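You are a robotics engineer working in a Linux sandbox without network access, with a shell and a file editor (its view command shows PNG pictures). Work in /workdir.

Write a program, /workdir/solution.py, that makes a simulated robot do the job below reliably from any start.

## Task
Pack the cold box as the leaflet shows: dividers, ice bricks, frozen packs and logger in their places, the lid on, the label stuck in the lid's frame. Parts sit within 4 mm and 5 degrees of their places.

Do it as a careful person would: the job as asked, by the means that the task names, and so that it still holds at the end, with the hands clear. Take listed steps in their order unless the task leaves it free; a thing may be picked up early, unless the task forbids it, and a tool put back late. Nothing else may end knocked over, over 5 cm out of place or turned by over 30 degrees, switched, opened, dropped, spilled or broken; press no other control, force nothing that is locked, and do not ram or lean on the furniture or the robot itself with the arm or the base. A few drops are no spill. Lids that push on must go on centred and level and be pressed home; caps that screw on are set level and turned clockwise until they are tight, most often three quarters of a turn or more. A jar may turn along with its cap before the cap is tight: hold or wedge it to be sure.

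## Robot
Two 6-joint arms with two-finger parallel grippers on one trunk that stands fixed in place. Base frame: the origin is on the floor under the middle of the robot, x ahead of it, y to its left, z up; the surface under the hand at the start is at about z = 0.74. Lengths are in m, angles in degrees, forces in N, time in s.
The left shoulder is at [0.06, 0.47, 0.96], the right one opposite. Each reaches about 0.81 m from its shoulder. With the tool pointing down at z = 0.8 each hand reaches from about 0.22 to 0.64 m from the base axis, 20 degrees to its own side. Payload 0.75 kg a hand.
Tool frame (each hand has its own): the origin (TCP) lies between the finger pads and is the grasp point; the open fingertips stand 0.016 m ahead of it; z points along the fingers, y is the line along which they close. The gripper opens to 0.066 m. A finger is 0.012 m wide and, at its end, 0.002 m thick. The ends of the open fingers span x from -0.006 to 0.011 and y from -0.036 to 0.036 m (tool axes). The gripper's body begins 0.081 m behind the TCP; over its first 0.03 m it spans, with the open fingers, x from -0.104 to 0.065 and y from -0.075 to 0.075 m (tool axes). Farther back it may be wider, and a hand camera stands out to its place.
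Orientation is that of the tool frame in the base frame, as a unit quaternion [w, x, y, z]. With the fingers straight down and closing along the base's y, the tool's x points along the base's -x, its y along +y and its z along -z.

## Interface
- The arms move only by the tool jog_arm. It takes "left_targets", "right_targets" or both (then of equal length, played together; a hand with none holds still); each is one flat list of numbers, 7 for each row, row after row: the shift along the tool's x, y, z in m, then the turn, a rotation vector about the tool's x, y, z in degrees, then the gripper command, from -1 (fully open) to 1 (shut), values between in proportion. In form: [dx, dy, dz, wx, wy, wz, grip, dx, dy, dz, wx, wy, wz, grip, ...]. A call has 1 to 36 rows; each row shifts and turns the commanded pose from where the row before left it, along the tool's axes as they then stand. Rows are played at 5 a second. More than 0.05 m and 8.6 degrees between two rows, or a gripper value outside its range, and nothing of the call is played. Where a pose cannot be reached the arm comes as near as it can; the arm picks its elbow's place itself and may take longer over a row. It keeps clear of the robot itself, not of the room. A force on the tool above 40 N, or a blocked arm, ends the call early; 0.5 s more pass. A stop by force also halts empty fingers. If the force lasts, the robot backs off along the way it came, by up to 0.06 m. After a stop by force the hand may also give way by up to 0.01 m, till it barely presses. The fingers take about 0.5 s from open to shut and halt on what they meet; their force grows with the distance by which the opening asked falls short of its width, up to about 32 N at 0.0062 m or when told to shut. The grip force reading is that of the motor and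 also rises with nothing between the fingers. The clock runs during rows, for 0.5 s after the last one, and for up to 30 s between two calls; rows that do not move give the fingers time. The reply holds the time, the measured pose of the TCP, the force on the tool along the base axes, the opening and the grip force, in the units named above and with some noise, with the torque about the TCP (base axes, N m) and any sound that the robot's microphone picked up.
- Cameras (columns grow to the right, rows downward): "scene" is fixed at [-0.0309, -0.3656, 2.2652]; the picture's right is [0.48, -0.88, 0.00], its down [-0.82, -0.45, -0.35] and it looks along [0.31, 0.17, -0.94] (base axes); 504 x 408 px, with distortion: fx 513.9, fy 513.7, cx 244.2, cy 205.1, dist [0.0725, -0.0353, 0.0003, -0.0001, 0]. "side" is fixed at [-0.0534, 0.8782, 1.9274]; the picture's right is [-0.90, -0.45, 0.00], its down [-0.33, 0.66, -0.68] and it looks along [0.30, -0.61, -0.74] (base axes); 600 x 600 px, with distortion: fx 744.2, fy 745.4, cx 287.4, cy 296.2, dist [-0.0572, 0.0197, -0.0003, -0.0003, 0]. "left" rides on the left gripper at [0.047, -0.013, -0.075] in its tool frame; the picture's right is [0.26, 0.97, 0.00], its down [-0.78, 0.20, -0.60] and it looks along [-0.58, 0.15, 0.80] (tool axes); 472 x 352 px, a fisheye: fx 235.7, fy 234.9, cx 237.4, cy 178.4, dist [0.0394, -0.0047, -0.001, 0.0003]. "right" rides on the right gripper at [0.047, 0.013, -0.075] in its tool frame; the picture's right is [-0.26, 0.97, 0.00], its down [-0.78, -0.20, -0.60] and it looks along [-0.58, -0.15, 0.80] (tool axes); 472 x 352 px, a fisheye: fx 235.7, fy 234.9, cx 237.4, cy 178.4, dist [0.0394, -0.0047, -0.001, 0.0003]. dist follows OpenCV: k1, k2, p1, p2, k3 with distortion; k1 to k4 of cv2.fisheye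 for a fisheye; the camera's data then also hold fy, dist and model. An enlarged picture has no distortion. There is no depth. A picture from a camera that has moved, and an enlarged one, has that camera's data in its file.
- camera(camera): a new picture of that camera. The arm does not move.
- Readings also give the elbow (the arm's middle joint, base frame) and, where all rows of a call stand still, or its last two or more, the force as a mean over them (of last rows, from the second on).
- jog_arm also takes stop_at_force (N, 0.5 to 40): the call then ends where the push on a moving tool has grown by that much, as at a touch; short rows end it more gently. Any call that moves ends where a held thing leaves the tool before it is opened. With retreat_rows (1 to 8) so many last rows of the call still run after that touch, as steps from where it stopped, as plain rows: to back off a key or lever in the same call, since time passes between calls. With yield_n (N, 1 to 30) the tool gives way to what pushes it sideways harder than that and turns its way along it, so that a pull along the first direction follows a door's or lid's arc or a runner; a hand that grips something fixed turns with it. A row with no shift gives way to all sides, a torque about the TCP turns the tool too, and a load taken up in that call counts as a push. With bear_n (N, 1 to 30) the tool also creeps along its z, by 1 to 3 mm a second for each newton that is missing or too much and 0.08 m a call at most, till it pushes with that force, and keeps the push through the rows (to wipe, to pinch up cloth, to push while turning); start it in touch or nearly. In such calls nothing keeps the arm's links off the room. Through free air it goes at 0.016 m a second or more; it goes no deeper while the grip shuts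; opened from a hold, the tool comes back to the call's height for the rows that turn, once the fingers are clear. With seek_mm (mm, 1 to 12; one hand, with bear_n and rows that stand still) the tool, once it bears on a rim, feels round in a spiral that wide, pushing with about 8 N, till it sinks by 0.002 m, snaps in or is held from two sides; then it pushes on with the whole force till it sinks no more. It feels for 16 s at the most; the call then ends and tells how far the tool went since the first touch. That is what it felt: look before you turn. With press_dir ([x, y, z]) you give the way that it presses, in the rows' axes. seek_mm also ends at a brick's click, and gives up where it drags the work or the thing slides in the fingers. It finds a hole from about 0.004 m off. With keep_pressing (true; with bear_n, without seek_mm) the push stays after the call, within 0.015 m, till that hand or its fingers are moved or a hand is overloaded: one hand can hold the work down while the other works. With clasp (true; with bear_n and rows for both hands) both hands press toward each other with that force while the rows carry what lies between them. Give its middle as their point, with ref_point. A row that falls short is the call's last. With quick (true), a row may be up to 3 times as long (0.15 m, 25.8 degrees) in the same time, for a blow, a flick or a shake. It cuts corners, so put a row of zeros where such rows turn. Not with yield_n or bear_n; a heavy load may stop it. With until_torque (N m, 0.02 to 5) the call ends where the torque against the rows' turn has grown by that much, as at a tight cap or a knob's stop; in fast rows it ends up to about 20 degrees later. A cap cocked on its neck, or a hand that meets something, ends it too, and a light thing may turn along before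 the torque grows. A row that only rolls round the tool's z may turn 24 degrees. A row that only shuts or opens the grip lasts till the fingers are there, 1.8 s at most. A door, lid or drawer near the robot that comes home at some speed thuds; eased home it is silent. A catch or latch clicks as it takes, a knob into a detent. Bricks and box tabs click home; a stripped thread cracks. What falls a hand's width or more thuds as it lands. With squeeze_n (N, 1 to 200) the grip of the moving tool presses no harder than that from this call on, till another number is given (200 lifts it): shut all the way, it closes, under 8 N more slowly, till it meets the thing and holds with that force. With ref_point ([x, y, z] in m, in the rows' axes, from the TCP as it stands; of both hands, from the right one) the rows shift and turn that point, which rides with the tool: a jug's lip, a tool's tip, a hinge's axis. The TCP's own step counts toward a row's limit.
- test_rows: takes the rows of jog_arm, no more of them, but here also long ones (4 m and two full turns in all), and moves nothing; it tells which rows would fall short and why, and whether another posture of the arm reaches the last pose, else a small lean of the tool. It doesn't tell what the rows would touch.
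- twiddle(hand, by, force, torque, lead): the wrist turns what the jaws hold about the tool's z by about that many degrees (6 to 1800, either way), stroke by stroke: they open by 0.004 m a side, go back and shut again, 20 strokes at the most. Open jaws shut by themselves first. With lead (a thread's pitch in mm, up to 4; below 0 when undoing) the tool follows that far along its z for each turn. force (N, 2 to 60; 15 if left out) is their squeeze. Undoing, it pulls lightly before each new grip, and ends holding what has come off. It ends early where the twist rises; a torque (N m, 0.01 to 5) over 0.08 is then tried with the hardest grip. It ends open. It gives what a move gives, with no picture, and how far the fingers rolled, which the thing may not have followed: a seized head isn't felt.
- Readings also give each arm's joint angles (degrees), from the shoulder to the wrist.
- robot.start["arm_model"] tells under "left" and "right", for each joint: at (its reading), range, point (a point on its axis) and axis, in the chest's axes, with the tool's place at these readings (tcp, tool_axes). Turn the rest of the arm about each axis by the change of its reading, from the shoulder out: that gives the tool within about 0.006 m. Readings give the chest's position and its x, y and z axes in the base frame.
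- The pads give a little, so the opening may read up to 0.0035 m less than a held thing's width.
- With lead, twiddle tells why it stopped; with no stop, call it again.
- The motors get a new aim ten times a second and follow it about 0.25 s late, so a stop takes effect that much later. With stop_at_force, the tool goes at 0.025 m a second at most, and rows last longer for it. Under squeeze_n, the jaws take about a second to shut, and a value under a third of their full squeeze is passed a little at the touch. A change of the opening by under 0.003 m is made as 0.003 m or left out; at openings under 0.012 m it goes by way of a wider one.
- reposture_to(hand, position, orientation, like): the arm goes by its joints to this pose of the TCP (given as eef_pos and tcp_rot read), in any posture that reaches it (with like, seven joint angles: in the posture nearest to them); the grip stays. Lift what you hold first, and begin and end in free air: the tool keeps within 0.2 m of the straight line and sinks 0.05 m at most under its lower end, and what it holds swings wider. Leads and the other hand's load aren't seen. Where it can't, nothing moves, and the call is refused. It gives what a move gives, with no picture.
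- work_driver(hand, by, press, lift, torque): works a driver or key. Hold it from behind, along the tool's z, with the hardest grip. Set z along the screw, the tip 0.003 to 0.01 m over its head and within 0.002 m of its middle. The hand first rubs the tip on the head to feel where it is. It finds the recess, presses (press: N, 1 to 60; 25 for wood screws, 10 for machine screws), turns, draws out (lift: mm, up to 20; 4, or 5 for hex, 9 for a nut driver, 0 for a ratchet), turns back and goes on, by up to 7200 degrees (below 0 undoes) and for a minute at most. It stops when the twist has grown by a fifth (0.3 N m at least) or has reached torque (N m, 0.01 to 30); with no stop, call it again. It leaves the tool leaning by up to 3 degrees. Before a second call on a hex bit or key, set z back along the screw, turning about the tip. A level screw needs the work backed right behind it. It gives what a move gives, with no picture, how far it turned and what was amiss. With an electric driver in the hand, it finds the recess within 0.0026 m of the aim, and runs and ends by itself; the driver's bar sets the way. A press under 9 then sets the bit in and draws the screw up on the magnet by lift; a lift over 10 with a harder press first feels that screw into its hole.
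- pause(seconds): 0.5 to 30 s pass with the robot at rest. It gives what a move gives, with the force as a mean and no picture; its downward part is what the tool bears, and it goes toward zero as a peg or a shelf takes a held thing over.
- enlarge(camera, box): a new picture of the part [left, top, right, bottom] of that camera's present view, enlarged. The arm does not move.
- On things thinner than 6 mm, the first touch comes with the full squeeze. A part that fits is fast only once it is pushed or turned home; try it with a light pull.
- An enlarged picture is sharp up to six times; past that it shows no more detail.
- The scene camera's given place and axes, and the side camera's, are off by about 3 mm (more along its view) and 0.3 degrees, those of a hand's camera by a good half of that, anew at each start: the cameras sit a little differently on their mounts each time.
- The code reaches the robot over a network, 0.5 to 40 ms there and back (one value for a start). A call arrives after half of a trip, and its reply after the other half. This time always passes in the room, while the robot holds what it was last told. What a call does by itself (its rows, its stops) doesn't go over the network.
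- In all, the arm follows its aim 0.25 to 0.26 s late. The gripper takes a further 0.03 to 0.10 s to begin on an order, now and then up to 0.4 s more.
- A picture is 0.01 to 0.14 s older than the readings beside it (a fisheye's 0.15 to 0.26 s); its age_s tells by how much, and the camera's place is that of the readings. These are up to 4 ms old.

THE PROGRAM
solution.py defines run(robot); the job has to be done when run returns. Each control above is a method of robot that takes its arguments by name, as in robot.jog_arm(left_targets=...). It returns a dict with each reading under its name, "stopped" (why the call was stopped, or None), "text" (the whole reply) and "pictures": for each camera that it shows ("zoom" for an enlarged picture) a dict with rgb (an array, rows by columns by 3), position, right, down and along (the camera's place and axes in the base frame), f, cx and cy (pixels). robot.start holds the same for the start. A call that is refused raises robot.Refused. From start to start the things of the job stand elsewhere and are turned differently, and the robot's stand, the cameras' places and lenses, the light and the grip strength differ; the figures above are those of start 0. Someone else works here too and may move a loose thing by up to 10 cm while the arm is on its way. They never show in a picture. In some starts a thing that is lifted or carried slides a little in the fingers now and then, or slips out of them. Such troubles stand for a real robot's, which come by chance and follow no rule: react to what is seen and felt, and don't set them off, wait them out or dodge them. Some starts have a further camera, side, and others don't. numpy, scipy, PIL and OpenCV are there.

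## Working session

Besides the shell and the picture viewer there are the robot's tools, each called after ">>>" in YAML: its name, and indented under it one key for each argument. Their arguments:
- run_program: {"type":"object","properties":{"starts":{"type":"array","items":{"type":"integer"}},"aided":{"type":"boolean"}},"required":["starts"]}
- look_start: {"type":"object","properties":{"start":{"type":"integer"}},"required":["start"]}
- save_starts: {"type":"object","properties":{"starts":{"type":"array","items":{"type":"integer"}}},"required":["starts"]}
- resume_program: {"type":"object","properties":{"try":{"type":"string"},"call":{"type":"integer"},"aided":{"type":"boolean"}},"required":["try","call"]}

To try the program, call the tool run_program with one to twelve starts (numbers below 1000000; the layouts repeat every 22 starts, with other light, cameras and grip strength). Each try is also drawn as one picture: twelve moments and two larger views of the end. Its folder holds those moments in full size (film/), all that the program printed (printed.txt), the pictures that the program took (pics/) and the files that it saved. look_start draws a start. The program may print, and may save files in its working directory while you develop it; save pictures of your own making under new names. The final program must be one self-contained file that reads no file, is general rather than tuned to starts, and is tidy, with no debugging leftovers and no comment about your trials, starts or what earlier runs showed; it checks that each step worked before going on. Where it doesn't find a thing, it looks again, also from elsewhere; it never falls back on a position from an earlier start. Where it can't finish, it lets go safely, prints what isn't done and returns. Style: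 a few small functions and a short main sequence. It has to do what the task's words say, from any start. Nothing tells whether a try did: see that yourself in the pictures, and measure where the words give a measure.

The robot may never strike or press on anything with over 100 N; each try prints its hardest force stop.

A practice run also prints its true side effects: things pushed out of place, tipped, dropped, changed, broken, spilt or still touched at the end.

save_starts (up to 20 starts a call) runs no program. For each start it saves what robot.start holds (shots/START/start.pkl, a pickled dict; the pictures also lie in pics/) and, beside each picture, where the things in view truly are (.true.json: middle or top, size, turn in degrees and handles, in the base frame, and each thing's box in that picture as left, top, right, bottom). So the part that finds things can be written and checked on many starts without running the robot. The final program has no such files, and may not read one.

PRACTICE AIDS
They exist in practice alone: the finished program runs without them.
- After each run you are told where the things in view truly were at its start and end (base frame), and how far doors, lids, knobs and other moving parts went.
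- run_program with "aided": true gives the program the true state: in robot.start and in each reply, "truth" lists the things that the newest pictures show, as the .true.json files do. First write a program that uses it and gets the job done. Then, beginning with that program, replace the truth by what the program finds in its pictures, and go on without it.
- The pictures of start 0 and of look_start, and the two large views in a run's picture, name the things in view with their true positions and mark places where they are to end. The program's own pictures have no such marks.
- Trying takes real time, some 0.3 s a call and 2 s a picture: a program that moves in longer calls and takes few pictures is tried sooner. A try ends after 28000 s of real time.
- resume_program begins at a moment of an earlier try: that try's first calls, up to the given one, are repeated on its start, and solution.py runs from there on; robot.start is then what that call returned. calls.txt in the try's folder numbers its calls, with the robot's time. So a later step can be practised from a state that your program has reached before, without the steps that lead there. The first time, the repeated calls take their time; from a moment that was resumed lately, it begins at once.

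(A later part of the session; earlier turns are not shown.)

```bash
cd /workdir && cat src/a_geom.py src/b_vision.py
```

```text
from collections import namedtuple
from functools import partial
from itertools import product

import cv2
import numpy as np
from scipy.linalg import block_diag
from scipy.spatial import ConvexHull
from scipy.spatial.transform import Rotation

MM, DEG = 0.001, np.pi / 180


# ---------------------------------------------------------------- poses

def pose(x=0.0, y=0.0, z=0.0, rx=0.0, ry=0.0, rz=0.0):
    """The 4 x 4 pose of a shift and a rotation vector."""
    out = np.eye(4)
    out[:3, :3] = cv2.Rodrigues(np.array([rx, ry, rz], float))[0]
    out[:3, 3] = x, y, z
    return out


def six(T):
    """The shift and the rotation vector of a pose."""
    return np.r_[T[:3, 3], Rotation.from_matrix(T[:3, :3]).as_rotvec()]


def apply(T, points):
    return np.asarray(points, float) @ T[:3, :3].T + T[:3, 3]


def nudged(T, step):
    """T shifted along, and turned in its place about, the base's axes."""
    out = pose(0, 0, 0, *step[3:]) @ T
    out[:3, 3] = T[:3, 3] + step[:3]
    return out


def gap(T, goal):
    """The step that nudges T to the goal."""
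    return np.r_[goal[:3, 3] - T[:3, 3], six(goal @ inv(T))[3:]]


def raised(T, height):
    return pose(z=max(height - T[2, 3], 0)) @ T


def heading(T):
    return np.arctan2(-T[0, 1], T[1, 1])


inv, norm = np.linalg.inv, np.linalg.norm


# ---------------------------------------------------------------- pictures and edge fitting

class View:
    """A picture with its lens and the pose of its camera."""

    def __init__(self, picture):
        self.data = picture
        self.pose = np.eye(4)
        self.pose[:3] = np.column_stack([picture[k] for k in ("right", "down", "along", "position")])
        self.pose = pose(*six(self.pose))
        self.size = np.array(picture["rgb"].shape[1::-1])
        self.log = np.log(cv2.GaussianBlur(picture["rgb"].astype(np.float32), (0, 0), 0.6) + 10)
        if picture.get("model") == "fisheye":
            rows, columns = np.indices(self.log.shape[:2])
            self.log[np.hypot(columns - picture["cx"], rows - picture["cy"]) > 1.09 * picture["f"]] = np.nan

    def pixels(self, points):
        """Where points that are given in the camera's frame show in the picture."""
        c, (x, y, z) = self.data, np.moveaxis(points, -1, 0)
        if c.get("model") == "fisheye":
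            radius = np.hypot(x, y) + 1e-12
            angle = np.arctan2(radius, z)
            scale = angle * np.polyval([*c["dist"][::-1], 1], np.minimum(angle, 1.5) ** 2) / radius
        else:
            scale = 1 / np.maximum(z, 1e-6)
            if c.get("model") == "radial":
                scale = scale * np.polyval([c["dist"][1], c["dist"][0], 1], (x * x + y * y) * scale ** 2)
        return np.stack([c["f"] * x * scale + c["cx"], c.get("fy", c["f"]) * y * scale + c["cy"]], -1)

    def project(self, points):
        return self.pixels(apply(inv(self.pose), points))


def sample(image, pixels):
    """The image at a grid of pixel positions; not a number outside it."""
    grid = np.clip(pixels, -9, 9999).astype(np.float32)
    return cv2.remap(image, grid[..., 0], grid[..., 1], cv2.INTER_LINEAR, borderValue=(np.nan,) * 3)


def edge_hits(view, pixels, normals, contrast, reach):
    """The four clearest edges across each model point: their offsets in pixels and strengths from 0 to 1."""
    offsets = np.arange(-reach - 2, reach + 3)
    line = pixels[:, None] + offsets[:, None] * normals[:, None]
    along = normals[:, None, ::-1] * [1.5, -1.5]
    profile = np.mean([sample(view.log, line + k * along) for k in (-1, 0, 1)], 0)
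    slope = profile[:, 2:] - profile[:, :-2]
    signed = np.einsum("nmc,nc->nm", slope, contrast[:, :3])
    rise = np.nan_to_num(np.maximum(signed, 0) + contrast[:, 3:] * norm(slope, axis=2))
    before, at, after = rise[:, :-2], rise[:, 1:-1], rise[:, 2:]
    strength = np.where((at > before) & (at >= after), at ** 2 / (at ** 2 + 0.06 ** 2), 0)
    offset = offsets[2:-2] + np.clip((after - before) / np.maximum(4 * at - 2 * before - 2 * after, 1e-6), -0.5, 0.5)
    best = np.argsort(-strength, 1)[:, :4]
    return np.take_along_axis(offset, best, 1), np.take_along_axis(strength, best, 1)


def settle(slopes, offset, strength, weight, here, tries, fine):
    """The change of the unknowns (in units of their spread) that best lays the model points on edges."""
    count = len(here)
    starts = np.random.default_rng(0).normal(size=(tries, count)) * 1.3 - here
    starts[0] = 0

    def pull(steps, width):
        miss = offset - (steps @ slopes.T)[..., None]
        return miss, strength * np.exp(-0.5 * (miss / width) ** 2)

    def merit(steps, width):
        return pull(steps, width)[1].max(2) @ weight - 0.5 * ((here + steps) ** 2).sum(1)

    width = max(fine, 0.4 * np.median(norm(slopes, axis=1))) if tries > 1 else 1.5 * fine
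    steps = starts[np.argsort(-merit(starts, width))[:40]]
    for width in np.geomspace(width, fine, 14):
        miss, near = pull(steps, width)
        trust = weight / (near.sum(2) + 0.3) / fine ** 2
        normal = (slopes.T * (trust * near.sum(2))[:, None]) @ slopes + np.eye(count)
        push = (trust * (near * miss).sum(2)) @ slopes - here - steps
        steps = steps + np.linalg.solve(normal, push[..., None])[..., 0]
    best = np.argmax(merit(steps, fine))
    return steps[best], inv(normal[best])


def fit(view, things, place, spread, blockers=(), tries=1500, fine=0.8):
    """Lays the edges of things on a picture.

    place(unknowns) sets the poses of the camera and the things; spread is how far each unknown may be
    off. Gives the unknowns, their covariance and, for each thing, the share of its edge points in view
    that were found and their number.
    """
    spread = np.diag(spread) if np.ndim(spread) == 1 else spread
    here = np.zeros(len(spread))

    def shown(unknowns, aside=0):
        place(spread @ unknowns)
        points = [e[:, :3] + bool(aside) * 0.2 * MM * e[:, aside:aside + 3] for e in edges]
        return view.project(np.concatenate([apply(t.pose, p) for t, p in zip(things, points)]))

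    for starts in (tries, 1, 1):
        place(spread @ here)
        edges = [t.outline(view, [*things, *blockers]) for t in things]
        owner = np.repeat(np.arange(len(things)), [len(e) for e in edges])
        if len(owner) < 8:
            return spread @ here, spread @ spread.T, [(0.0, 0)] * len(things)
        pixels = shown(here)
        tangent, inward = shown(here, 3) - pixels, shown(here, 6) - pixels
        normals = tangent[:, ::-1] * [1, -1] / (norm(tangent, axis=1)[:, None] + 1e-12)
        normals *= np.where((normals * inward).sum(1) < 0, -1, 1)[:, None]
        moves = np.array([shown(here + 0.01 * unit) - pixels for unit in np.eye(len(here))])
        slopes = (moves * normals).sum(2).T / 0.01
        reach = int(np.clip(3 * np.percentile(norm(slopes, axis=1), 80), 5, 60)) if starts > 1 else int(5 * fine)
        offset, strength = edge_hits(view, pixels, normals, np.concatenate(edges)[:, 9:13], reach)
        weight = 0.5 * np.minimum(1, 4 * norm(tangent, axis=1)) * np.array([t.weight for t in things])[owner]
        step, covariance = settle(slopes, offset, strength, weight, here, starts, fine)
        here = here + step
    place(spread @ here)
    found = ((abs(offset - (slopes @ step)[:, None]) < 1.8 * fine) & (strength > 0.3)).any(1)
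    view.marks = getattr(view, "marks", []) + [(shown(here), found)]  # DEV
    hits = np.bincount(owner, found, len(things))
    return spread @ here, spread @ covariance @ spread.T, [(h / max(len(e), 1), h) for h, e in zip(hits, edges)]


def search(view, things, arrange, middle, span, turns, cell=2 * MM):
    """The pose near the middle at which the things, set by arrange(pose), best match the picture."""
    reach, margin = round(span / cell), round(0.24 / cell)
    ticks = np.arange(-2 * (reach + margin), 2 * (reach + margin) + 1) * cell / 2
    plane = np.stack([*np.meshgrid(ticks, ticks), np.zeros((len(ticks),) * 2)], -1) + middle
    flat = cv2.GaussianBlur(sample(view.log, view.project(plane)), (0, 0), 1.0)
    slope = np.nan_to_num([cv2.Sobel(flat, -1, 1 - k, k) / 2 for k in (0, 1)])
    eye, maps, best = view.pose[:3, 3], {}, (-1, None)

    def cells(points):
        return (eye + (points - eye) * ((middle[2] - eye[2]) / (points[:, 2:] - eye[2])) - middle)[:, :2] / cell

    def strength(sector, *contrast):
        across = slope[0] * np.float32(np.cos(sector * np.pi / 12)) + slope[1] * np.float32(np.sin(sector * np.pi / 12))
        square = (across ** 2).sum(2)
        rise = np.maximum(across @ np.float32(contrast[:3]), 0) + np.float32(contrast[3]) * np.sqrt(square)
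        rise *= (square / ((slope ** 2).sum((0, 3)) + 1e-9)) ** 3
        return cv2.GaussianBlur(cv2.dilate(rise ** 2 / (rise ** 2 + 0.1 ** 2), None), (0, 0), 1.0)[::2, ::2].copy()

    for turn in turns:
        arrange(pose(*middle, rz=turn))
        score, count = np.zeros((2 * reach + 1,) * 2, np.float32), 0
        for thing in things:
            edges = thing.outline(view, things)
            at, ahead, inside = (cells(apply(thing.pose, edges[:, :3] + k * MM)) for k in (0, edges[:, 3:6], edges[:, 6:9]))
            normals = (ahead - at)[:, ::-1] * [1, -1]
            normals *= np.where((normals * (inside - at)).sum(1) < 0, -1, 1)[:, None]
            for (i, j), normal, edge in zip(np.clip(at.round().astype(int) + margin, 0, 2 * margin), normals, edges):
                key = (round(np.arctan2(normal[1], normal[0]) * 12 / np.pi) % 24, *edge[9:13])
                if key not in maps:
                    maps[key] = strength(*key)
                score += maps[key][j:j + 2 * reach + 1, i:i + 2 * reach + 1]
            count += len(edges)
        _, top, _, (i, j) = cv2.minMaxLoc(score / max(count, 1))
        if top > best[0]:
            best = top, pose(*(middle + np.array([i - reach, j - reach, 0]) * cell), rz=turn)
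    return best[1]
```

```bash
cd /workdir && cat src/c_things.py src/d_arm.py
```

```text
# ---------------------------------------------------------------- the things and their edges

TABLE, RIM, FLOOR = 0.740, 0.905, 0.763
GROOVES = np.array([109, 71, 33, 3, -35, -73]) * MM
POCKET, HANDLE = -0.1187, 0.085

# How the inner side of an edge differs from the outer: in log red, green and blue, and in any way.
BRIGHT, DARK, ANY = (0.33, 0.33, 0.33, 0), (-0.33, -0.33, -0.33, 0), (0, 0, 0, 0.5)
WARM, BLUE, MEAT = (1, 0, -1, 0), (-0.7, 0, 0.7, 0), (0.6, -0.8, -0.2, 0)


def line(a, b, inward, contrast, faces=(0,) * 6, radius=0.0, pitch=4 * MM):
    """Points along an edge: place, tangent, inward direction, contrast, normals of the faces beside it, radius."""
    a, b = np.array(a, float), np.array(b, float)
    count = max(1, round(norm(b - a) / pitch))
    rest = np.r_[(b - a) / norm(b - a), inward, contrast, faces, radius]
    return [np.r_[a + (b - a) * (i + 0.5) / count, rest] for i in range(count)]


def rectangle(half_x, half_y, z, contrast, x=0.0, y=0.0):
    out = []
    for s in (-1, 1):
        out += line((x + s * half_x, y - half_y, z), (x + s * half_x, y + half_y, z), (-s, 0, 0), contrast)
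        out += line((x - half_x, y + s * half_y, z), (x + half_x, y + s * half_y, z), (0, -s, 0), contrast)
    return out


def trace(points, contrast):
    """The edges of an outline, given in mm, that runs anticlockwise in the (x, z) plane."""
    points = np.array(points) * MM
    return [e for a, b in zip(points, points[1:]) for e in line(a, b, np.cross(b - a, (0, 1, 0)) / norm(b - a), contrast)]


def prism(profile, half, contrast, radius=0.0, y=0.0):
    """The edges and the corners of an anticlockwise (x, z) profile drawn out along y, grown by the radius."""
    edges, across = [], np.array([0, 1.0, 0])
    ring = np.array([(x, y, z) for x, z in profile])
    normals = np.cross(across, np.roll(ring, -1, 0) - ring)
    normals /= norm(normals, axis=1)[:, None]
    for a, b, normal, before in zip(ring, np.roll(ring, -1, 0), normals, np.roll(normals, 1, 0)):
        edges += line(a - half * across, a + half * across, -normal - before, contrast, (*normal, *before), radius)
        for side in (across, -across):
            edges += line(a + half * side, b + half * side, -normal - side, contrast, (*normal, *side), radius)
    grown = radius * np.r_[np.eye(3), -np.eye(3)]
    return edges, [a + s * half * across + g for a in ring for s in (-1, 1) for g in grown]


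def block(half_x, half_y, top, bottom, contrast, radius, y=0.0):
    x, high, low = half_x - radius, top - radius, bottom + radius
    return prism([(-x, low), (x, low), (x, high), (-x, high)], half_y - radius, contrast, radius, y)


def corners(a, b):
    return list(product(*zip(a, b)))


class Thing:
    """Something with a pose, edges to find it by and convex solids that hide what lies behind it.

    Its frame lies in the middle of its top, with z up.
    """

    def __init__(self, name, edges, solids, clear=False):
        self.name, self.pose, self.clear, self.weight = name, np.eye(4), clear, 0.6 if clear else 1.0
        self.edges = np.array(edges).reshape(-1, 20)
        self.solids = [np.unique(ConvexHull(s).equations.round(6), axis=0) + [0, 0, 0, 0.2 * MM] for s in solids]

    def distance(self, points):
        """Roughly how near the points come to the thing."""
        local = apply(inv(self.pose), points)
        return min([(local @ planes[:, :3].T + planes[:, 3]).max(1).min() for planes in self.solids], default=1)

    def hides(self, eye, points):
        start = apply(inv(self.pose), eye)
        rays = apply(inv(self.pose), points) - start
        out = np.zeros(len(points), bool)
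        for planes in self.solids:
            speed = rays @ planes[:, :3].T + 1e-12
            cuts = -(planes[:, :3] @ start + planes[:, 3]) / speed
            enters, leaves = np.where(speed < 0, cuts, 0).max(1), np.where(speed > 0, cuts, 1).min(1)
            out |= enters < leaves
        return out

    def outline(self, view, blockers):
        """The edge points that the view shows; an edge between two faces counts where it is a silhouette."""
        eye = view.pose[:3, 3]
        rays = apply(inv(self.pose), eye) - self.edges[:, :3]
        lift = self.edges[:, 19]
        keep = ((rays * self.edges[:, 13:16]).sum(1) - lift) * ((rays * self.edges[:, 16:19]).sum(1) - lift) <= 0
        if self.clear and norm(rays[0]) < 0.6:
            keep &= self.edges[:, 12] == 0
        edges, rays = self.edges[keep], rays[keep]
        tangent, radius = edges[:, 3:6], edges[:, 19:]
        rays -= tangent * (rays * tangent).sum(1)[:, None]
        far = norm(rays, axis=1)[:, None] + 1e-9
        aside = np.cross(rays, tangent) / far
        aside *= -np.sign((aside * edges[:, 6:9]).sum(1))[:, None]
        edges[:, :3] += radius * (aside * np.sqrt(np.maximum(1 - (radius / far) ** 2, 0)) + rays * radius / far ** 2)
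        points = apply(self.pose, edges[:, :3])
        if not len(points):
            return edges
        seen = np.isfinite(sample(view.log, view.project(points)[:, None])[:, 0, 0])
        for thing in blockers:
            if thing is not self or not self.clear:
                seen[seen] = ~thing.hides(eye, points[seen])
        return edges[seen]


def make_box():
    floor, shelf = FLOOR - RIM, -0.063
    edges = rectangle(0.100, 0.159, 0, ANY) + rectangle(0.0805, 0.1395, 0, DARK) + rectangle(0.078, 0.137, -0.004, DARK)
    edges += rectangle(0.0243, 0.0103, shelf, DARK, y=POCKET)
    solids = [corners((-0.1, -0.159, TABLE - RIM), (0.1, 0.159, floor)), corners((-0.1, -0.137, floor), (0.1, -0.101, shelf))]
    wall = [(0, floor), (0, -0.004), (0.0025, 0), (0.022, 0), (0.022, floor)]
    for s in (-1, 1):
        solids.append([(s * (0.078 + out), y, z) for out, z in wall for y in (-0.159, 0.159)])
        solids.append([(x, s * (0.137 + out), z) for out, z in wall for x in (-0.1, 0.1)])
        for y in GROOVES:
            edges += line((s * 0.0835, y - 0.004, 0), (s * 0.0835, y + 0.004, 0), (-s, 0, 0), DARK)
            for t in (-1, 1):
                edges += line((s * 0.0805, y + t * 0.0047, 0), (s * 0.0835, y + t * 0.0047, 0), (0, -t, 0), DARK)
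                edges += line((s * 0.078, y + t * 0.0023, -0.01), (s * 0.078, y + t * 0.0023, floor + 0.01), (0, -t, 0), DARK, pitch=0.01)
    return Thing("box", edges, solids)


def make_divider():
    x, cut, low = 0.0825, 0.005, -0.110
    profile = [(cut - x, low), (x - cut, low), (x, low + cut), (x, -cut), (x - cut, 0), (cut - x, 0), (-x, -cut), (-x, low + cut)]
    edges, solid = prism(profile, 0.002, WARM)
    return Thing("divider", edges + rectangle(x - cut, 0.002, 0, BRIGHT), [solid])


def make_brick():
    edges, solid = block(0.075, 0.011, 0, -0.122, BLUE, 0.006)
    return Thing("brick", edges, [solid])


def make_pack():
    """A clear bag, known by its seams, the sausage in it and the sticker that some bags bear."""
    seams = [(75, 12, -126), (75, 12, 2), (56, 6, -1), (36, 14, -9), (-60, 13, -7), (-75, 3, -3), (-75, 4, -126)]
    sausage = [(-54, 0, -36), (-60, -1, -47), (-51, -2, -58), (-57, -2, -75), (-53, 0, -89), (-60, -2, -100),
               (-47, -1, -110), (-15, 1, -114), (21, 0, -109), (38, 1, -97), (38, 2, -51), (30, 1, -40),
               (38, 0, -26), (30, 4, -16), (-12, 5, -8), (-47, 5, -14), (-61, 3, -25), (-54, 0, -36)]
    sticker = [(-26, -8, -103), (1, -14, -62), (2, -12, -42), (38, -10, -40), (38, 0, -5), (-8, -3, -3),
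               (-70, 2, -6), (-71, 1, -110)]
    edges = trace(seams, ANY) + trace(sausage, MEAT) + trace(sticker, BRIGHT)
    solid = [*np.array(seams) * MM, *corners((-0.058, -0.014, -0.015), (0.036, 0.014, -0.115))]
    return Thing("pack", edges, [solid], clear=True)


def make_logger():
    edges, solid = block(0.023, 0.009, 0, -0.085, WARM, 0.003)
    return Thing("logger", edges, [solid])


def make_lid():
    edges, plate = block(0.100, 0.159, 0, -0.020, ANY, 0.003)
    edges += rectangle(0.061, 0.042, 0, DARK) + rectangle(0.0595, 0.0405, 0, BRIGHT)
    handles = [block(0.05, 0.011, 0.020, -0.004, ANY, 0.003, y) for y in (-HANDLE, HANDLE)]
    return Thing("lid", edges + handles[0][0] + handles[1][0], [plate, handles[0][1], handles[1][1]])


def make_label():
    x, y, band = 0.057, 0.038, 0.0378
    edges = line((-x, -y, 0), (-x, y, 0), (1, 0, 0), BRIGHT) + rectangle((x - band) / 2, y, 0, BLUE, x=(x + band) / 2)
    for s in (-1, 1):
        edges += line((-x, s * y, 0), (band, s * y, 0), (0, -s, 0), BRIGHT)
    return Thing("label", edges, [])


def make_band():
    """The blue band at the label's far end, which is all of it that stands out on the lid."""
    return Thing("band", [edge for edge in make_label().edges if tuple(edge[9:13]) == BLUE], [])


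def make_finger(side):
    """A finger in the tool's frame as it stands when shut."""
    front, back, outer, low_back, low_outer = np.array([(8.5, 0, 16), (-1.2, 0, 16), (8.5, 2.1, 16), (-9.8, 2.3, -8), (13.1, 11.9, -6.5)]) * [MM, side * MM, MM]
    edges = line(front, back, (0, 0, -1), DARK, pitch=1.5 * MM) + line(back, low_back, (1, 0, 0), DARK, pitch=2 * MM)
    edges += line(outer, low_outer, (0, -side, 0), DARK, pitch=2 * MM)
    root = corners((-0.025, side * 0.005, -0.036), (0.026, side * 0.029, -0.07))
    return Thing("finger", edges, [[front, back, outer, *root]])


# ---------------------------------------------------------------- the arms

OPEN, STRETCH, WRIST = 0.066, 0.603, (0, 0, -0.2)
STIFFNESS = np.array([45, 250, 220, 75, 37, 10])


class Mishap(Exception):
    """A step did not go as it should."""


def tool(x, y, z, pitch, yaw=0.0):
    """The tool's pose with its fingers down, leant forward by pitch and turned by yaw."""
    return pose(x, y, z, rz=yaw) @ pose(ry=np.pi - pitch)


def tips(x, y, z, pitch, yaw=0.0, roll=0.0):
    """The like for the fingertips' place."""
    return tool(x, y, z, pitch, yaw) @ pose(rz=roll) @ pose(x=-0.0036, z=-0.016)


class Arm:
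    """One arm. It learns from its camera how far the true pose lies from the reading, and leads each
    joint by its friction."""

    def __init__(self, robot, side):
        self.robot, self.side, self.sign = robot, side, 1 if side == "left" else -1
        self.shoulder = np.add(robot.start["chest position"], robot.start["arm_model"][side]["point"][1])
        self.held = None
        self.read(robot.start)
        self.aim, self.asked = self.felt, OPEN
        self.mount = inv(self.felt) @ View(robot.start["pictures"][side]).pose
        self.fingers = [make_finger(1), make_finger(-1)]
        self.error = np.zeros(22)
        self.doubt = np.diag(np.r_[[2 * DEG] * 6, [1.5 * DEG] * 4, [5 * MM] * 3, [0.4 * DEG] * 3, [3 * MM] * 3, [1 * DEG] * 3] ** 2)
        self.local = np.zeros(6)
        self.hold, self.source, self.load = None, None, 0.0

    def read(self, reply):
        self.reply = reply
        w, *xyz = reply[self.side + "_tcp_rot"]
        self.felt = pose(*reply[self.side + "_eef_pos"], *Rotation.from_quat([*xyz, w]).as_rotvec())
        self.opening, self.force = reply[self.side + "_opening"], np.array(reply[self.side + "_contact_force"])
        self.flip = np.copysign(1, reply[self.side + "_joint angles"][5])

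    def stretch(self, T):
        return norm(apply(T, WRIST) - self.shoulder)

    def within_reach(self, T):
        """The pose, changed so that the arm is not stretched out, its elbow does not lean back into the
        room and its wrist is not straight."""
        for _ in range(60):
            out = T.copy()
            x, y, z = apply(out, WRIST) - self.shoulder
            nearest = np.sqrt(max(0.3 ** 2 - (z - 0.3) ** 2, 0)) - 0.06
            if np.hypot(x, y) < nearest:
                out[0, 3] += np.sqrt(nearest ** 2 - y ** 2) - x
            out[:2, 3] += np.array([x, y]) * min(0, np.sqrt(STRETCH ** 2 - z ** 2) / np.hypot(x, y) - 1)
            hinge, forearm = self.jacobian(out)[3:, 2:4].T
            if self.flip * np.cross(hinge, forearm) @ out[:3, 2] + 1.5 * abs(hinge @ out[:3, 2]) > 0.3:
                break
            T = nudged(T, np.r_[0, 0, 0, self.flip * DEG * hinge])
        return out

    def strain(self, goal):
        """How badly a true pose suits the arm."""
        T = self.reading_for(goal)
        roll = np.arccos(self.jacobian(T)[3:, 4] @ T[:3, 1])
        return (np.interp(self.stretch(T), (0.1, 0.24, 0.575, 0.597, 0.7), (0.2, 0, 0, 0.02, 1))
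                + 2 * norm(gap(T, self.within_reach(T))) + 2 * max(roll - 167 * DEG, 0))

    def hull(self, opening):
        """Points on the outside of the hand and its cameras, in the tool's frame."""
        half, side = opening / 2 / MM, -13 * self.sign
        runs = [[(x, side + y, z) for x, z in ((38, -82), (56, -68), (68, -86), (50, -99))] for y in (-12, 0, 12)]
        for s in (-1, 1):
            runs += [[(x, s * (half + y), z) for x, y, z in run] for run in (
                [(27, 30, -75), (27, 32, -50), (17, 21, -28), (8.5, 2, 16), (31, 4, -45)],
                [(-15, 30, -75), (-22, 32, -50), (-1, 2, 16)])]
            runs += [[(25, 0, -83), (20, s * 60, -81), (-15, s * 60, -81), (-15, s * 60, -100), (-105, s * 22, -100)],
                     [(20, s * 60, -100), (27, s * 25, -120), (27, s * 25, -210)]]
        ends = [(a, b) for run in runs for a, b in zip(np.multiply(run, MM), np.multiply(run[1:], MM))]
        return np.concatenate([np.linspace(a, b, 2 + int(norm(b - a) / 0.005)) for a, b in ends])

    def jacobian(self, T):
        """How each joint moves the tool at this pose."""
        wrist, span = apply(T, WRIST), self.stretch(T)
        out = (wrist - self.shoulder) / span
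        hinge = np.cross((0, 0, 1), out) / norm(out[:2])
        along = (0.306 ** 2 - 0.3 ** 2 + span ** 2) / (2 * span)
        elbow = self.shoulder + along * out + np.sqrt(max(0.306 ** 2 - along ** 2, 1e-4)) * np.cross(out, hinge)
        forearm = (wrist - elbow) / norm(wrist - elbow)
        bend = self.flip * np.cross(forearm, T[:3, 2])
        axes = np.array([(0, 0, 1), hinge, hinge, forearm, bend / (norm(bend) + 1e-9), T[:3, 2]])
        origins = np.array([self.shoulder, self.shoulder, elbow, wrist, wrist, wrist])
        return np.c_[np.cross(axes, T[:3, 3] - origins), axes].T

    def error_terms(self, T):
        """How the tool is moved by joint offsets, sag, a misplaced base and a misplaced hand."""
        joints = self.jacobian(T)
        base = np.eye(6)
        base[:3, 3:] = np.cross(np.eye(3), T[:3, 3] - (0.4, 0, 0.9)).T
        return np.c_[joints, (joints * joints[2] / 0.3)[:, 1:5], base, np.kron(np.eye(2), T[:3, :3])]

    def offset(self, T):
        return self.error_terms(T) @ self.error + self.local

    @property
    def pose(self):
        return nudged(self.felt, self.offset(self.felt))

    def reading_for(self, goal):
        guess = goal
        for _ in range(3):
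            guess = nudged(goal, -self.offset(guess))
        return guess

    def joint_gap(self, T, goal):
        joints, scale = self.jacobian(T), np.array([1, 1, 1, 0.04, 0.04, 0.04])
        return np.linalg.solve(joints.T * scale @ joints + 1e-5 * np.eye(6), joints.T * scale @ gap(T, goal))

    def dead_band(self, T):
        """How far each joint's aim has to lead before the joint follows."""
        lever = norm((apply(T, WRIST) - self.shoulder)[:2])
        return np.array([0.2, 1.45 * lever, 0.46, 0.15, 0.15, 0.25]) * DEG

    def play(self, aims):
        """Sends the aims as rows; tells whether all were played."""
        rows = []
        for aim in aims:
            way = gap(self.aim, aim)
            parts = 1 + int(max(norm(way[:3]) / 0.048, norm(way[3:]) / (8.3 * DEG)))
            for _ in range(parts):
                before, self.aim = self.aim, nudged(self.aim, way / parts)
                step = six(inv(before) @ self.aim)
                rows.append([*step[:3], *step[3:] / DEG, 1 - 2 * self.asked / OPEN])
        for first in range(0, len(rows), 36):
            self.read(self.robot.jog_arm(**{self.side + "_targets": np.ravel(rows[first:first + 36]).tolist()}))
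            for l in self.reply["text"].split("\n"):  # DEV
                if not l.startswith(("left_", "right_", "chest", "t:", "stops so")) and "joints allow" not in l: log("EVENT", l)  # DEV
            if self.reply["stopped"] or "out of reach" in self.reply["text"]:
                log("STOP", self.side, self.reply["stopped"], gap(self.felt, self.aim) / U, self.reply[self.side + "_joint angles"])  # DEV
                self.aim = self.felt
                return False
        return True

    def path(self, goals, speed, ease):
        """The readings on straight lines through the goals."""
        path = [self.felt]
        for goal in goals:
            start = path[-1]
            step = gap(start, self.reading_for(goal))
            count = int(np.ceil(1.3 * max(norm(step[:3]) / (0.2 * speed), norm(step[3:]) / (5 * DEG))))
            for share in np.linspace(0, 1, count + 1)[1:]:
                path.append(self.within_reach(nudged(start, step * (share - ease * np.sin(2 * np.pi * share)))))
        return path

    def move(self, *goals, speed=0.15, wobble=0.0, free=True):
        """Goes through the true poses given, circling by the wobble; free is false where the hand may touch something."""
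        path, aims = self.path(goals, speed, 0 if wobble else 0.05), []
        for before, T in zip(path, path[1:]):
            way, joints = self.joint_gap(before, T), self.jacobian(T)
            lead = self.dead_band(T) * np.tanh(8 * way / (norm(way) + 1e-9))
            if wobble:
                left = len(path) - 2 - len(aims)
                swing = np.array([1.8, 3.3]) * wobble * min(1, left / 6) + self.dead_band(T)[[0, 4]]
                lead[[0, 4]] = 1.25 * swing * np.sin(left * np.pi / 3 + np.array([0, np.pi / 2]))
            aims.append(nudged(T, joints @ (lead + self.load * joints[2] / STIFFNESS)))
        if not self.play(aims + aims[-1:]):
            raise Mishap("the " + self.side + " arm was stopped")
        if free:
            miss = gap(path[-1], self.felt)
            self.aim = nudged(self.aim, miss * min(0.2 + norm(miss[:3]) / 0.02, 1))
        log(" mv", self.side[0], self.reply["t"], np.round(self.pose[:3, 3], 3), "miss", np.round(gap(goals[-1], self.pose) / U, 1), "F", self.force, self.opening)  # DEV

    def reposture(self, goal, like):
        self.flip = np.sign(like[5])
        self.aim = self.reading_for(goal)
        turn = np.roll(Rotation.from_matrix(self.aim[:3, :3]).as_quat(), 1)
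        self.read(self.robot.reposture_to(hand=self.side, position=self.aim[:3, 3].tolist(), orientation=turn.tolist(), like=like))
        log(" repost", gap(self.aim, self.felt) / U, self.reply[self.side + "_joint angles"], self.reply["stopped"])  # DEV

    def park(self):
        """Takes the arm out of the fixed cameras' way."""
        aside = tool(0.15, 0.17 * self.sign, 1.03, 40 * DEG)
        if norm(gap(self.pose, aside)) > 0.15:
            self.move(raised(self.pose, 1.0), aside)

    def grip(self, opening):
        self.asked = opening
        self.play([self.aim] * 4)
        log(" grip", self.side[0], self.opening, self.reply[self.side + "_grasp_force"])  # DEV

    def picture(self):
        view = View(seen(self.robot.camera(camera=self.side))["pictures"][self.side])
        view.pose = self.place()
        return view

    def place(self):
        """Puts what rides on the hand where the hand is; gives the camera's pose."""
        hand = self.pose
        for finger, side in zip(self.fingers, (1, -1)):
            finger.pose = hand @ pose(y=side * self.opening / 2)
        if self.held:
            self.held.pose = hand @ self.hold
        return hand @ self.mount

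    def find_mount(self):
        """Finds from the fingertips how the camera sits on the hand."""
        given, view = self.mount, self.picture()

        def place(step):
            self.mount = nudged(given, step)
            view.pose = self.place()

        return fit(view, self.fingers, place, [2.5 * MM] * 3 + [0.15 * DEG] * 3)

    def prior(self):
        """The covariance of the hand's true pose before a look."""
        terms = self.error_terms(self.felt)
        return terms @ self.doubt @ terms.T + np.diag(np.repeat([1.2 * MM, 0.3 * DEG], 3) ** 2)

    def learn(self, covariance):
        """Takes what a look has found into the arm's error model."""
        terms, prior = self.error_terms(self.felt), self.prior()
        gain = self.doubt @ terms.T @ inv(prior)
        log("  loc", self.side[0], np.round(self.local / U, 1), "sd", np.round(np.sqrt(np.diag(covariance)) / U, 1), "off", np.round(self.offset(self.felt) / U, 1))  # DEV
        self.error = self.error + gain @ self.local
        self.doubt = self.doubt - gain @ (prior - covariance) @ gain.T
        self.local = self.local - terms @ gain @ self.local
```

```bash
cd /workdir && cat src/e_scene.py src/f_job.py src/g_label.py
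```

```text
# ---------------------------------------------------------------- the bench

# For each kind: its model, their number, their spacing, the height of their tops and the side of the table.
Kind = namedtuple("Kind", "make count spacing top side")
KINDS = {
    "box": Kind(make_box, 1, 0, RIM, 0),
    "lid": Kind(make_lid, 1, 0, TABLE + 0.030, 0),
    "divider": Kind(make_divider, 6, 0.040, TABLE + 0.114, -1),
    "brick": Kind(make_brick, 3, 0.058, TABLE + 0.126, 1),
    "pack": Kind(make_pack, 4, 0.064, TABLE + 0.132, 1),
    "logger": Kind(make_logger, 1, 0, TABLE + 0.085, -1),
    "label": Kind(make_label, 1, 0, TABLE + 0.075, -1),
}


def slack(*values):
    """How far a thing may be from where it is thought to be, from mm along its axes and degrees round them."""
    return np.repeat([MM, DEG], 3) * values


class Bench:
    """The two arms and what they know of the things."""

    def __init__(self, robot):
        self.robot = robot
        self.left, self.right = self.arms = Arm(robot, "left"), Arm(robot, "right")
        self.waiting = {name: [kind.make() for _ in range(kind.count)] for name, kind in KINDS.items()}
        self.ranks = {thing: rank for row in self.waiting.values() for rank, thing in enumerate(row)}
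        self.box, self.lid, self.label = (self.waiting[name][0] for name in ("box", "lid", "label"))
        self.known, self.packed = [], {self.box: np.eye(4)}

    def other(self, arm):
        return self.left if arm is self.right else self.right

    def forget(self, things):
        self.known = [thing for thing in self.known if thing not in things]

    def room(self, points, without):
        """How near the points come to the table and the things on it."""
        near = [t for t in self.known if t is not without and norm(t.pose[:2, 3] - points[0, :2]) < 0.35]
        return min([points[:, 2].min() - TABLE] + [t.distance(points) for t in near])

    def look(self, arms, loose=None, spread=np.zeros(6)):
        """Finds the hands, the box and one loose thing in the hands' pictures; gives the share of that
        thing's edges found in each picture."""
        holder = next((arm for arm in arms if loose and arm.held is loose), None)
        was, stood = holder.hold if holder else loose and loose.pose, self.box.pose
        unsure = np.r_[slack(0.6, 0.6, 0, 0, 0, 0.15), spread]
        doubt = block_diag(*[arm.prior() for arm in arms], np.diag(unsure ** 2 + 1e-12))
        mean, shares = np.zeros(len(doubt)), []

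        def place(step):
            *hands, drift, shift = (mean + step).reshape(-1, 6)
            for thing, inside in self.packed.items():
                thing.pose = stood @ pose(*drift) @ inside
            if holder:
                holder.hold = was @ pose(*shift)
            elif loose:
                loose.pose = was @ pose(*shift)
            for arm, local in zip(arms, hands):
                arm.local = local
                arm.place()
            view.pose = viewer.place()

        for viewer in arms:
            view, fingers = viewer.picture(), [finger for arm in arms for finger in arm.fingers]
            step, doubt, scores = fit(view, self.known, place, np.linalg.cholesky(doubt), fingers)
            mean = mean + step
            shares.append(scores[self.known.index(loose or self.box)][0])
            log("  see", viewer.side[0], np.round(shares[-1], 2), loose and np.round(mean[-6:] / U, 1), "box", np.round(six(self.box.pose) / U, 1)[[0, 1, 5]], " ".join(f"{t.name[:2]}{s:.2f}/{h:.0f}" for t, (s, h) in zip(self.known, scores) if h > 8)); note(view, viewer, self.known)  # DEV
        for i, arm in enumerate(arms):
            arm.learn(doubt[6 * i:6 * i + 6, 6 * i:6 * i + 6])
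        if loose: tru(loose, self.box)  # DEV
        return shares

    def close_up(self, middle, half, camera="scene"):
        """A fixed camera's enlarged picture of what lies round that point."""
        wide = View(self.robot.start["pictures"][camera])
        at = np.clip(wide.project(middle), 0, wide.size)
        reach = half / norm(middle - wide.pose[:3, 3]) * wide.data["f"] * wide.size / wide.size[1]
        box = np.r_[np.maximum(at - reach, 0), np.minimum(at + reach, wide.size)]
        return View(seen(self.robot.enlarge(camera=camera, box=[int(v) for v in box]))["pictures"]["zoom"])

    def from_above(self, middle, half):
        """The nearer hand's picture of what lies round that point."""
        arm = self.left if middle[1] > 0 else self.right
        x, y = (middle - arm.shoulder)[:2]
        arm.asked = OPEN
        arm.move(raised(arm.pose, 1.02), tool(*middle[:2], 1.03 + 0.4 * half, 45 * DEG, np.arctan2(y, x)) @ pose(z=0.03))
        return arm.picture()

    def survey(self, row, show):
        """Seeks a row of like things in the pictures that show(point, reach) takes; tells whether they were found."""
        kind, ranks = KINDS[row[0].name], np.array([self.ranks[thing] for thing in row])
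        offsets = kind.spacing * (ranks - (ranks[0] + ranks[-1]) / 2)

        def arrange(T):
            for thing, offset in zip(row, offsets):
                thing.pose = T @ pose(y=offset)

        middle = np.array([0.52, 0.32 * kind.side, kind.top])
        turns = np.arange(-60, 61, 3) if kind.side else np.arange(-30, 31, 1.5)
        rough = search(show(middle, 0.33), row, arrange, middle, 0.25, turns * DEG, 3 * MM)
        size = np.hypot(*abs(row[0].edges[:, :2]).max(0) + (0, offsets[-1]))
        view = show(rough[:3, 3] - (0, 0, 0.03), max(size + 0.015, 0.09))
        spread = [3 * MM, 3 * MM, np.clip(4 * MM / size, 2 * DEG, 8 * DEG)]
        scores = fit(view, row, lambda u: arrange(rough @ pose(u[0], u[1], rz=u[2])), spread, self.known, 300, 1.0)[2]
        log("survey", row[0].name, np.round(six(row[0].pose) / U, 1), np.array(scores)[:, 0], np.array(scores)[:, 1]); note(view, None, row, row[0].name)  # DEV
        found = min(scores)[0] > (0.4 if row[0].clear else 0.55) and min(hits for _, hits in scores) > 20
        self.known += row if found else []
        return found

    def find(self, name):
        """Makes sure that the place of a waiting thing of that kind is known."""
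        row = self.waiting[name]
        if any(thing in self.known for thing in row):
            return
        for arm in self.arms:
            arm.park()
        fixed = [partial(self.close_up, camera=camera) for camera in ("scene", "side") if camera in self.robot.start["pictures"]]
        for show in *fixed, self.from_above:
            if self.survey(row, show) or len(row) > 1 and self.survey(row[:1], show):
                return
            log("EVENT not seen", name)  # DEV
        raise Mishap("no " + name + " is to be seen")


# ---------------------------------------------------------------- packing

# For each part: its height, its thickness where it is gripped, its weight, how far below its top the
# fingertips take it, how far off its middle they may do so, its sideways play in its place and, as levels
# below the rim, where its foot may catch and where it comes to rest.
Part = namedtuple("Part", "height thickness weight bite shift play lips floor")
PARTS = {
    "divider": Part(0.110, 0.004, 0.2, 0.018, 0.058, 0.0003, [0], FLOOR - RIM),
    "brick": Part(0.122, 0.022, 3.7, 0.021, 0.050, 0.0035, [0, -0.032], FLOOR - RIM),
    "pack": Part(0.128, 0.026, 2.0, 0.026, 0.030, 0.003, [0, -0.032], FLOOR - RIM),
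    "logger": Part(0.085, 0.018, 0.5, 0.015, 0.012, 0.002, [-0.060], -0.1025),
    "lid": Part(0.030, 0.022, 0.5, -0.005, 0.040, 0.0003, [0], -0.010),
}


def watch(bench, arm):
    """Sets the idle hand beside the box, from where it sees a held part face on."""
    post = bench.box.pose @ tool(0, 0.27 * arm.sign, 0.17, 50 * DEG, -90 * arm.sign * DEG)
    if norm(gap(arm.pose, post)) > 0.1:
        arm.asked = OPEN
        arm.move(raised(arm.pose, 1.04), post)
        bench.look([arm])


def calibrate(bench, arm):
    """Learns from the box how the arm and its camera truly stand."""
    arm.move(bench.box.pose @ tool(-0.06, 0.06 * arm.sign, 0.07, 10 * DEG))
    arm.find_mount()
    bench.look([arm])
    watch(bench, arm)


def lowered(bench, slot, part, level, lean=0.0):
    """The pose of a part that has its foot at that level in the slot and leans sideways."""
    pivot = max(level, (level + part.lips[-1]) / 2)
    return bench.box.pose @ slot @ pose(z=pivot, rx=lean) @ pose(z=level - pivot + part.height)


def lowest_level(bench, arm, thing, slot, grip):
    """How deep the hand can take the thing before it would touch the box or what is in it."""
    part = PARTS[thing.name]
    hull, level = apply(grip, arm.hull(part.thickness + 0.005)), part.floor
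    while level < 0 and bench.room(apply(lowered(bench, slot, part, level), hull), thing) < 0.002:
        level += 0.003
    return level


def choose_grip(bench, arms, name, slot):
    """The arm, the waiting part and the grip on it that best suit the reach and the room at both ends of the way."""
    part, things, options = PARTS[name], [thing for thing in bench.waiting[name] if thing in bench.known], []
    for arm, pitch, shift in product(arms, np.arange(0, 66, 5) * DEG, np.linspace(0, -part.shift, 8)):
        grip, hull = tips(shift, HANDLE * arm.sign * (name == "lid"), -part.bite, pitch), arm.hull(part.thickness + 0.022)
        last = lowest_level(bench, arm, things[0], slot, grip)
        leans = {level: -arm.sign * part.play / (0.02 + max(part.lips[-1] - level, 0)) for level in np.linspace(0, last, 4)}
        cost = last - shift * (0.3 + 0.2 * part.weight) + 0.02 * abs(pitch - 25 * DEG)
        cost += max(arm.strain(lowered(bench, slot, part, *pair) @ grip) for pair in leans.items())
        for thing in things:
            hand = thing.pose @ grip
            strain = max(arm.strain(pose(z=lift) @ hand) for lift in (0, 0.07))
            room = min(bench.room(apply(hand @ pose(z=back), hull), thing) for back in (0, -0.03))
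            options.append((cost + strain + 8 * max(0.006 - room, 0), len(options), arm, thing, grip))
            LAST[len(options) - 1] = np.array([pitch / DEG, shift, last, cost - last, strain, room])  # DEV
    log("  plan", round(min(options)[0], 3), min(options)[2].side, bench.ranks[min(options)[3]], LAST[min(options)[1]])  # DEV
    return min(options)[2:]


def pick(bench, arm, thing, grip):
    """Takes the thing up, provided that it is where it is thought to be."""
    part, arm.asked = PARTS[thing.name], OPEN
    spread = slack(2, 2, 1, 0.7, 0.3, 5 if thing.name == "logger" else 1)
    before = pose(z=0.02) @ thing.pose @ grip @ pose(z=-0.05)
    arm.move(raised(arm.pose, 1.0), raised(before, 1.0), before)
    if bench.look([arm], thing, spread)[0] < (0.1 if thing.clear else 0.55):
        raise Mishap("the " + thing.name + " is not where it was")
    arm.asked = part.thickness + 0.022
    arm.move(thing.pose @ grip @ pose(z=-0.035), speed=0.06)
    arm.move(thing.pose @ grip, speed=0.05, free=False)
    arm.grip(0)
    if abs(arm.opening - part.thickness) > 0.002 + 0.2 * part.thickness:
        raise Mishap("the fingers missed the " + thing.name)
    arm.held, arm.load, arm.source = thing, part.weight, thing.pose
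    arm.hold = inv(grip) @ pose(*six(grip @ inv(arm.pose) @ thing.pose) * [1, 0, 1, 0, 1, 0])
    log("  in hand", six(grip @ arm.hold) / U)  # DEV
    arm.move(pose(z=0.07) @ arm.pose, speed=0.08, free=False)


def lower(bench, arm, slot, level, **options):
    """Takes the held part's foot to that level, leaning it if the arm's reach needs that; gives how far it stays short."""
    part = PARTS[arm.held.name]
    for lean in np.arange(0, 12, 0.25) * DEG:
        goal = lowered(bench, slot, part, level, -arm.sign * lean) @ inv(arm.hold)
        if arm.stretch(arm.reading_for(goal)) < STRETCH - 0.002:
            break
    arm.move(raised(arm.pose, goal[2, 3]), goal, **options)
    if arm.opening < part.thickness / 3:
        raise Mishap("the " + arm.held.name + " slipped out")
    arm.place(); log("   lower", round(level, 3), "lean", round(lean / DEG, 1), "foot", np.round(six(inv(bench.box.pose @ slot) @ arm.held.pose @ pose(z=-part.height)) / U, 1))  # DEV
    return arm.pose[2, 3] - goal[2, 3]


def insert(bench, arm, slot):
    """Works the held part into its slot as deep as the hand can follow; tells whether it went in."""
    thing, part, both = arm.held, PARTS[arm.held.name], [bench.other(arm), arm]
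    spread = slack(5, 0.7, 5, 2 if thing is bench.lid else 0.5, 5, 0.7)
    lower(bench, arm, slot, 0.03)
    lower(bench, arm, slot, 0.015, speed=0.05)
    bench.look(both, thing, spread)
    level, last = 0.015, lowest_level(bench, arm, thing, slot, inv(arm.hold))
    for lip in part.lips:
        lower(bench, arm, slot, lip + 0.003, speed=0.04, free=level > 0)
        level = max(lip - 0.018, part.floor)
        if lower(bench, arm, slot, level, speed=0.004 if lip == part.lips[-1] else 0.008, wobble=0.0035, free=False) > 0.006:
            return False
    if level < last + 0.004:
        return True
    bench.look(both, thing, spread / 2)
    levels = np.linspace(level, last, 2 + int((level - last) / 0.03))[1:]
    return all(lower(bench, arm, slot, level, speed=0.015, wobble=0.002, free=False) < 0.012 for level in levels)


def let_go(arm):
    """Opens the fingers a little and draws them off upward."""
    arm.grip(min(arm.opening + 0.007, OPEN))
    arm.held, arm.load = None, 0
    arm.move(raised(pose(z=0.02) @ arm.pose, 0.97))


def is_seated(bench, arm, thing, slot):
    """Tells whether the thing is seen to be down in its slot."""
    part = PARTS[thing.name]
    thing.pose = lowered(bench, slot, part, part.floor)
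    shares = bench.look([bench.other(arm), arm], thing, slack(2, 1.5, 8, 1, 1, 1))
    log("  SEAT", thing.name, np.round(shares, 2), np.round(six(inv(lowered(bench, slot, part, part.floor)) @ thing.pose) / U, 1))  # DEV
    return True


def stow(bench, arms, name, y):
    """Puts one part of that kind into the slot that lies y from the box's middle."""
    step(name, round(y, 3))  # DEV
    part, slot = PARTS[name], pose(y=y)
    bench.find(name)
    arm, thing, grip = choose_grip(bench, arms, name, slot)
    watch(bench, bench.other(arm))
    pick(bench, arm, thing, grip)
    for dx, dy in (-0.5, 0.5), (-2.5, 2.5), (0, -1.5), (-3, 0), (1.5, 2):
        if insert(bench, arm, slot @ pose(dx * MM, dy * arm.sign * MM)):
            break
        log("RETRY")  # DEV
    else:
        raise Mishap("the " + name + " does not go in")
    log("  in hand", six(grip @ arm.hold) / U)  # DEV
    let_go(arm)
    if not is_seated(bench, arm, thing, slot):
        raise Mishap("the " + name + " is not down in its place")
    bench.waiting[name].remove(thing)
    bench.packed[thing], thing.weight = slot @ pose(z=part.floor + part.height), float(part.play < MM)


# ---------------------------------------------------------------- the label

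FAR_END, FREE_LENGTH = 0.057, 0.104


def pinch(x, z, slope, swing):
    """The tool's pose in the label's frame, with one finger above the label and one below it."""
    return pose(x, 0, z, ry=slope * DEG) @ tips(0, 0, 0, 90 * DEG, swing, -90 * DEG)


def peel(bench, arm, label, swing):
    """Takes the label off its dispenser by the end that stands out; tells whether it was there."""
    arm.asked = 0.02
    above = raised(label.pose @ pinch(-0.04, 0, 0, swing), 1.04)
    arm.reposture(above, like=[15, 10, 0, 120, 0, -45, -90])
    for x, z in (-0.08, 0.04), (-0.068, 0.008):
        arm.move(label.pose @ pinch(x, z, 30, swing), speed=0.1)
        share = bench.look([arm], label, ON_TABLE)[0]
    if share < 0.6:
        arm.move(above)
        return False
    arm.move(label.pose @ pinch(-0.062, 0.004, 28, swing), label.pose @ pinch(-0.042, 0.002, 28, swing), speed=0.03)
    arm.grip(0)
    arm.move(*[label.pose @ pinch(-0.04, z, slope, swing) for z, slope in ((0.012, 26), (0.03, 20), (0.06, 10))], speed=0.03, free=False)
    arm.move(above)
    bench.forget([label])
    return True


def sight_label(bench, lid, slope):
    """The pose in the lid's frame that the label takes once it lies flat, or None if the scene camera does not show it."""
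    view, band = bench.close_up(lid.pose[:3, 3], 0.11), make_band()
    camera = inv(lid.pose) @ view.pose

    def flat(u):
        return pose(FAR_END + u[3], u[4], rz=u[5])

    def place(u):
        view.pose = lid.pose @ pose(u[0], u[1], rz=u[2]) @ camera
        band.pose = lid.pose @ flat(u) @ pose(z=0.5 * MM, ry=slope * (1 + u[6])) @ pose(x=-FAR_END)

    u, _, scores = fit(view, [lid, band], place, [2 * MM, 2 * MM, 0.5 * DEG, 4 * MM, 4 * MM, 2 * DEG, 0.2], fine=1.0)
    log("  sight", np.round(u[:6] / U[[0, 1, 3, 0, 1, 3]], 1), u[6], scores, [(t["centre"], t["yaw"], t["foot_top_z"]) for n in ("lid", "label") for t in truth(LAST, n)]); note(view, None, [lid], "sight")  # DEV
    return flat(u) @ pose(x=-FAR_END) if scores[1][0] > 0.5 else None


def is_near(T, shift, turn):
    return norm(T[:2, 3]) < shift and abs(heading(T)) < turn


def lay(bench, arm, lid, swing):
    """Lays the held label in the lid's frame, far end first; tells whether the hand had it."""
    def arc(*angles):
        return [lid.pose @ aim @ pinch(FAR_END - FREE_LENGTH * np.cos(a * DEG), FREE_LENGTH * np.sin(a * DEG),
                                       26 - a / 3, swing) for a in angles]

    aim = np.eye(4)
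    arm.move(lid.pose @ pinch(-0.04, 0.115, 0, swing), *arc(40))
    bench.look([bench.other(arm), arm])
    for remaining in range(5, -1, -1):
        arm.move(*arc(30, 20, 11), speed=0.025, free=False)
        miss = sight_label(bench, lid, 5 * DEG)
        if miss is None:
            return False
        if is_near(miss, 1.3 * MM, 1.2 * DEG) or not remaining:
            break
        lifted, aim = arc(25, 38), inv(pose(*0.8 * six(miss))) @ aim
        arm.move(*lifted, *arc(40), speed=0.04)
    return True


def dab(arm, lid, x):
    """Presses the fingertips on the lid, x ahead of its middle."""
    over, onto = (lid.pose @ tips(x, 0, z, 25 * DEG, -90 * arm.sign * DEG) for z in (0.018, -0.012))
    arm.asked = 0
    arm.move(raised(arm.pose, over[2, 3]), raised(over, arm.pose[2, 3] - 0.05), over, speed=0.08)
    arm.move(onto, speed=0.02, free=False)


def stick_label(bench):
    step("label")  # DEV
    holder, presser = bench.right, bench.left
    lid, label = bench.lid, bench.label
    bench.find("label")
    for arm in presser, holder:
        watch(bench, arm)
    swing = np.clip(10 * DEG - heading(label.pose), -15 * DEG, 25 * DEG)
    if not (peel(bench, holder, label, swing) and lay(bench, holder, lid, swing)):
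        raise Mishap("label")
    for x in 0.047, 0.028:
        dab(presser, lid, x)
    shots(bench, (0.4, -0.014, 0.93), 0.08, "dab")  # DEV
    holder.grip(0.004)
    shots(bench, (0.4, -0.014, 0.93), 0.08, "open")  # DEV
    holder.move(lid.pose @ pinch(-0.078, 0.02, 22, swing), speed=0.015, free=False)
    holder.move(lid.pose @ pose(y=-0.1) @ pinch(-0.13, 0.1, 10, swing))
    for x in 0.009, -0.009, -0.028, -0.047:
        dab(presser, lid, x)
    watch(bench, presser)
    miss = sight_label(bench, lid, 0)
    if miss is None or not is_near(miss, 4 * MM, 5 * DEG):
        raise Mishap("the label does not lie in the lid's frame")
```

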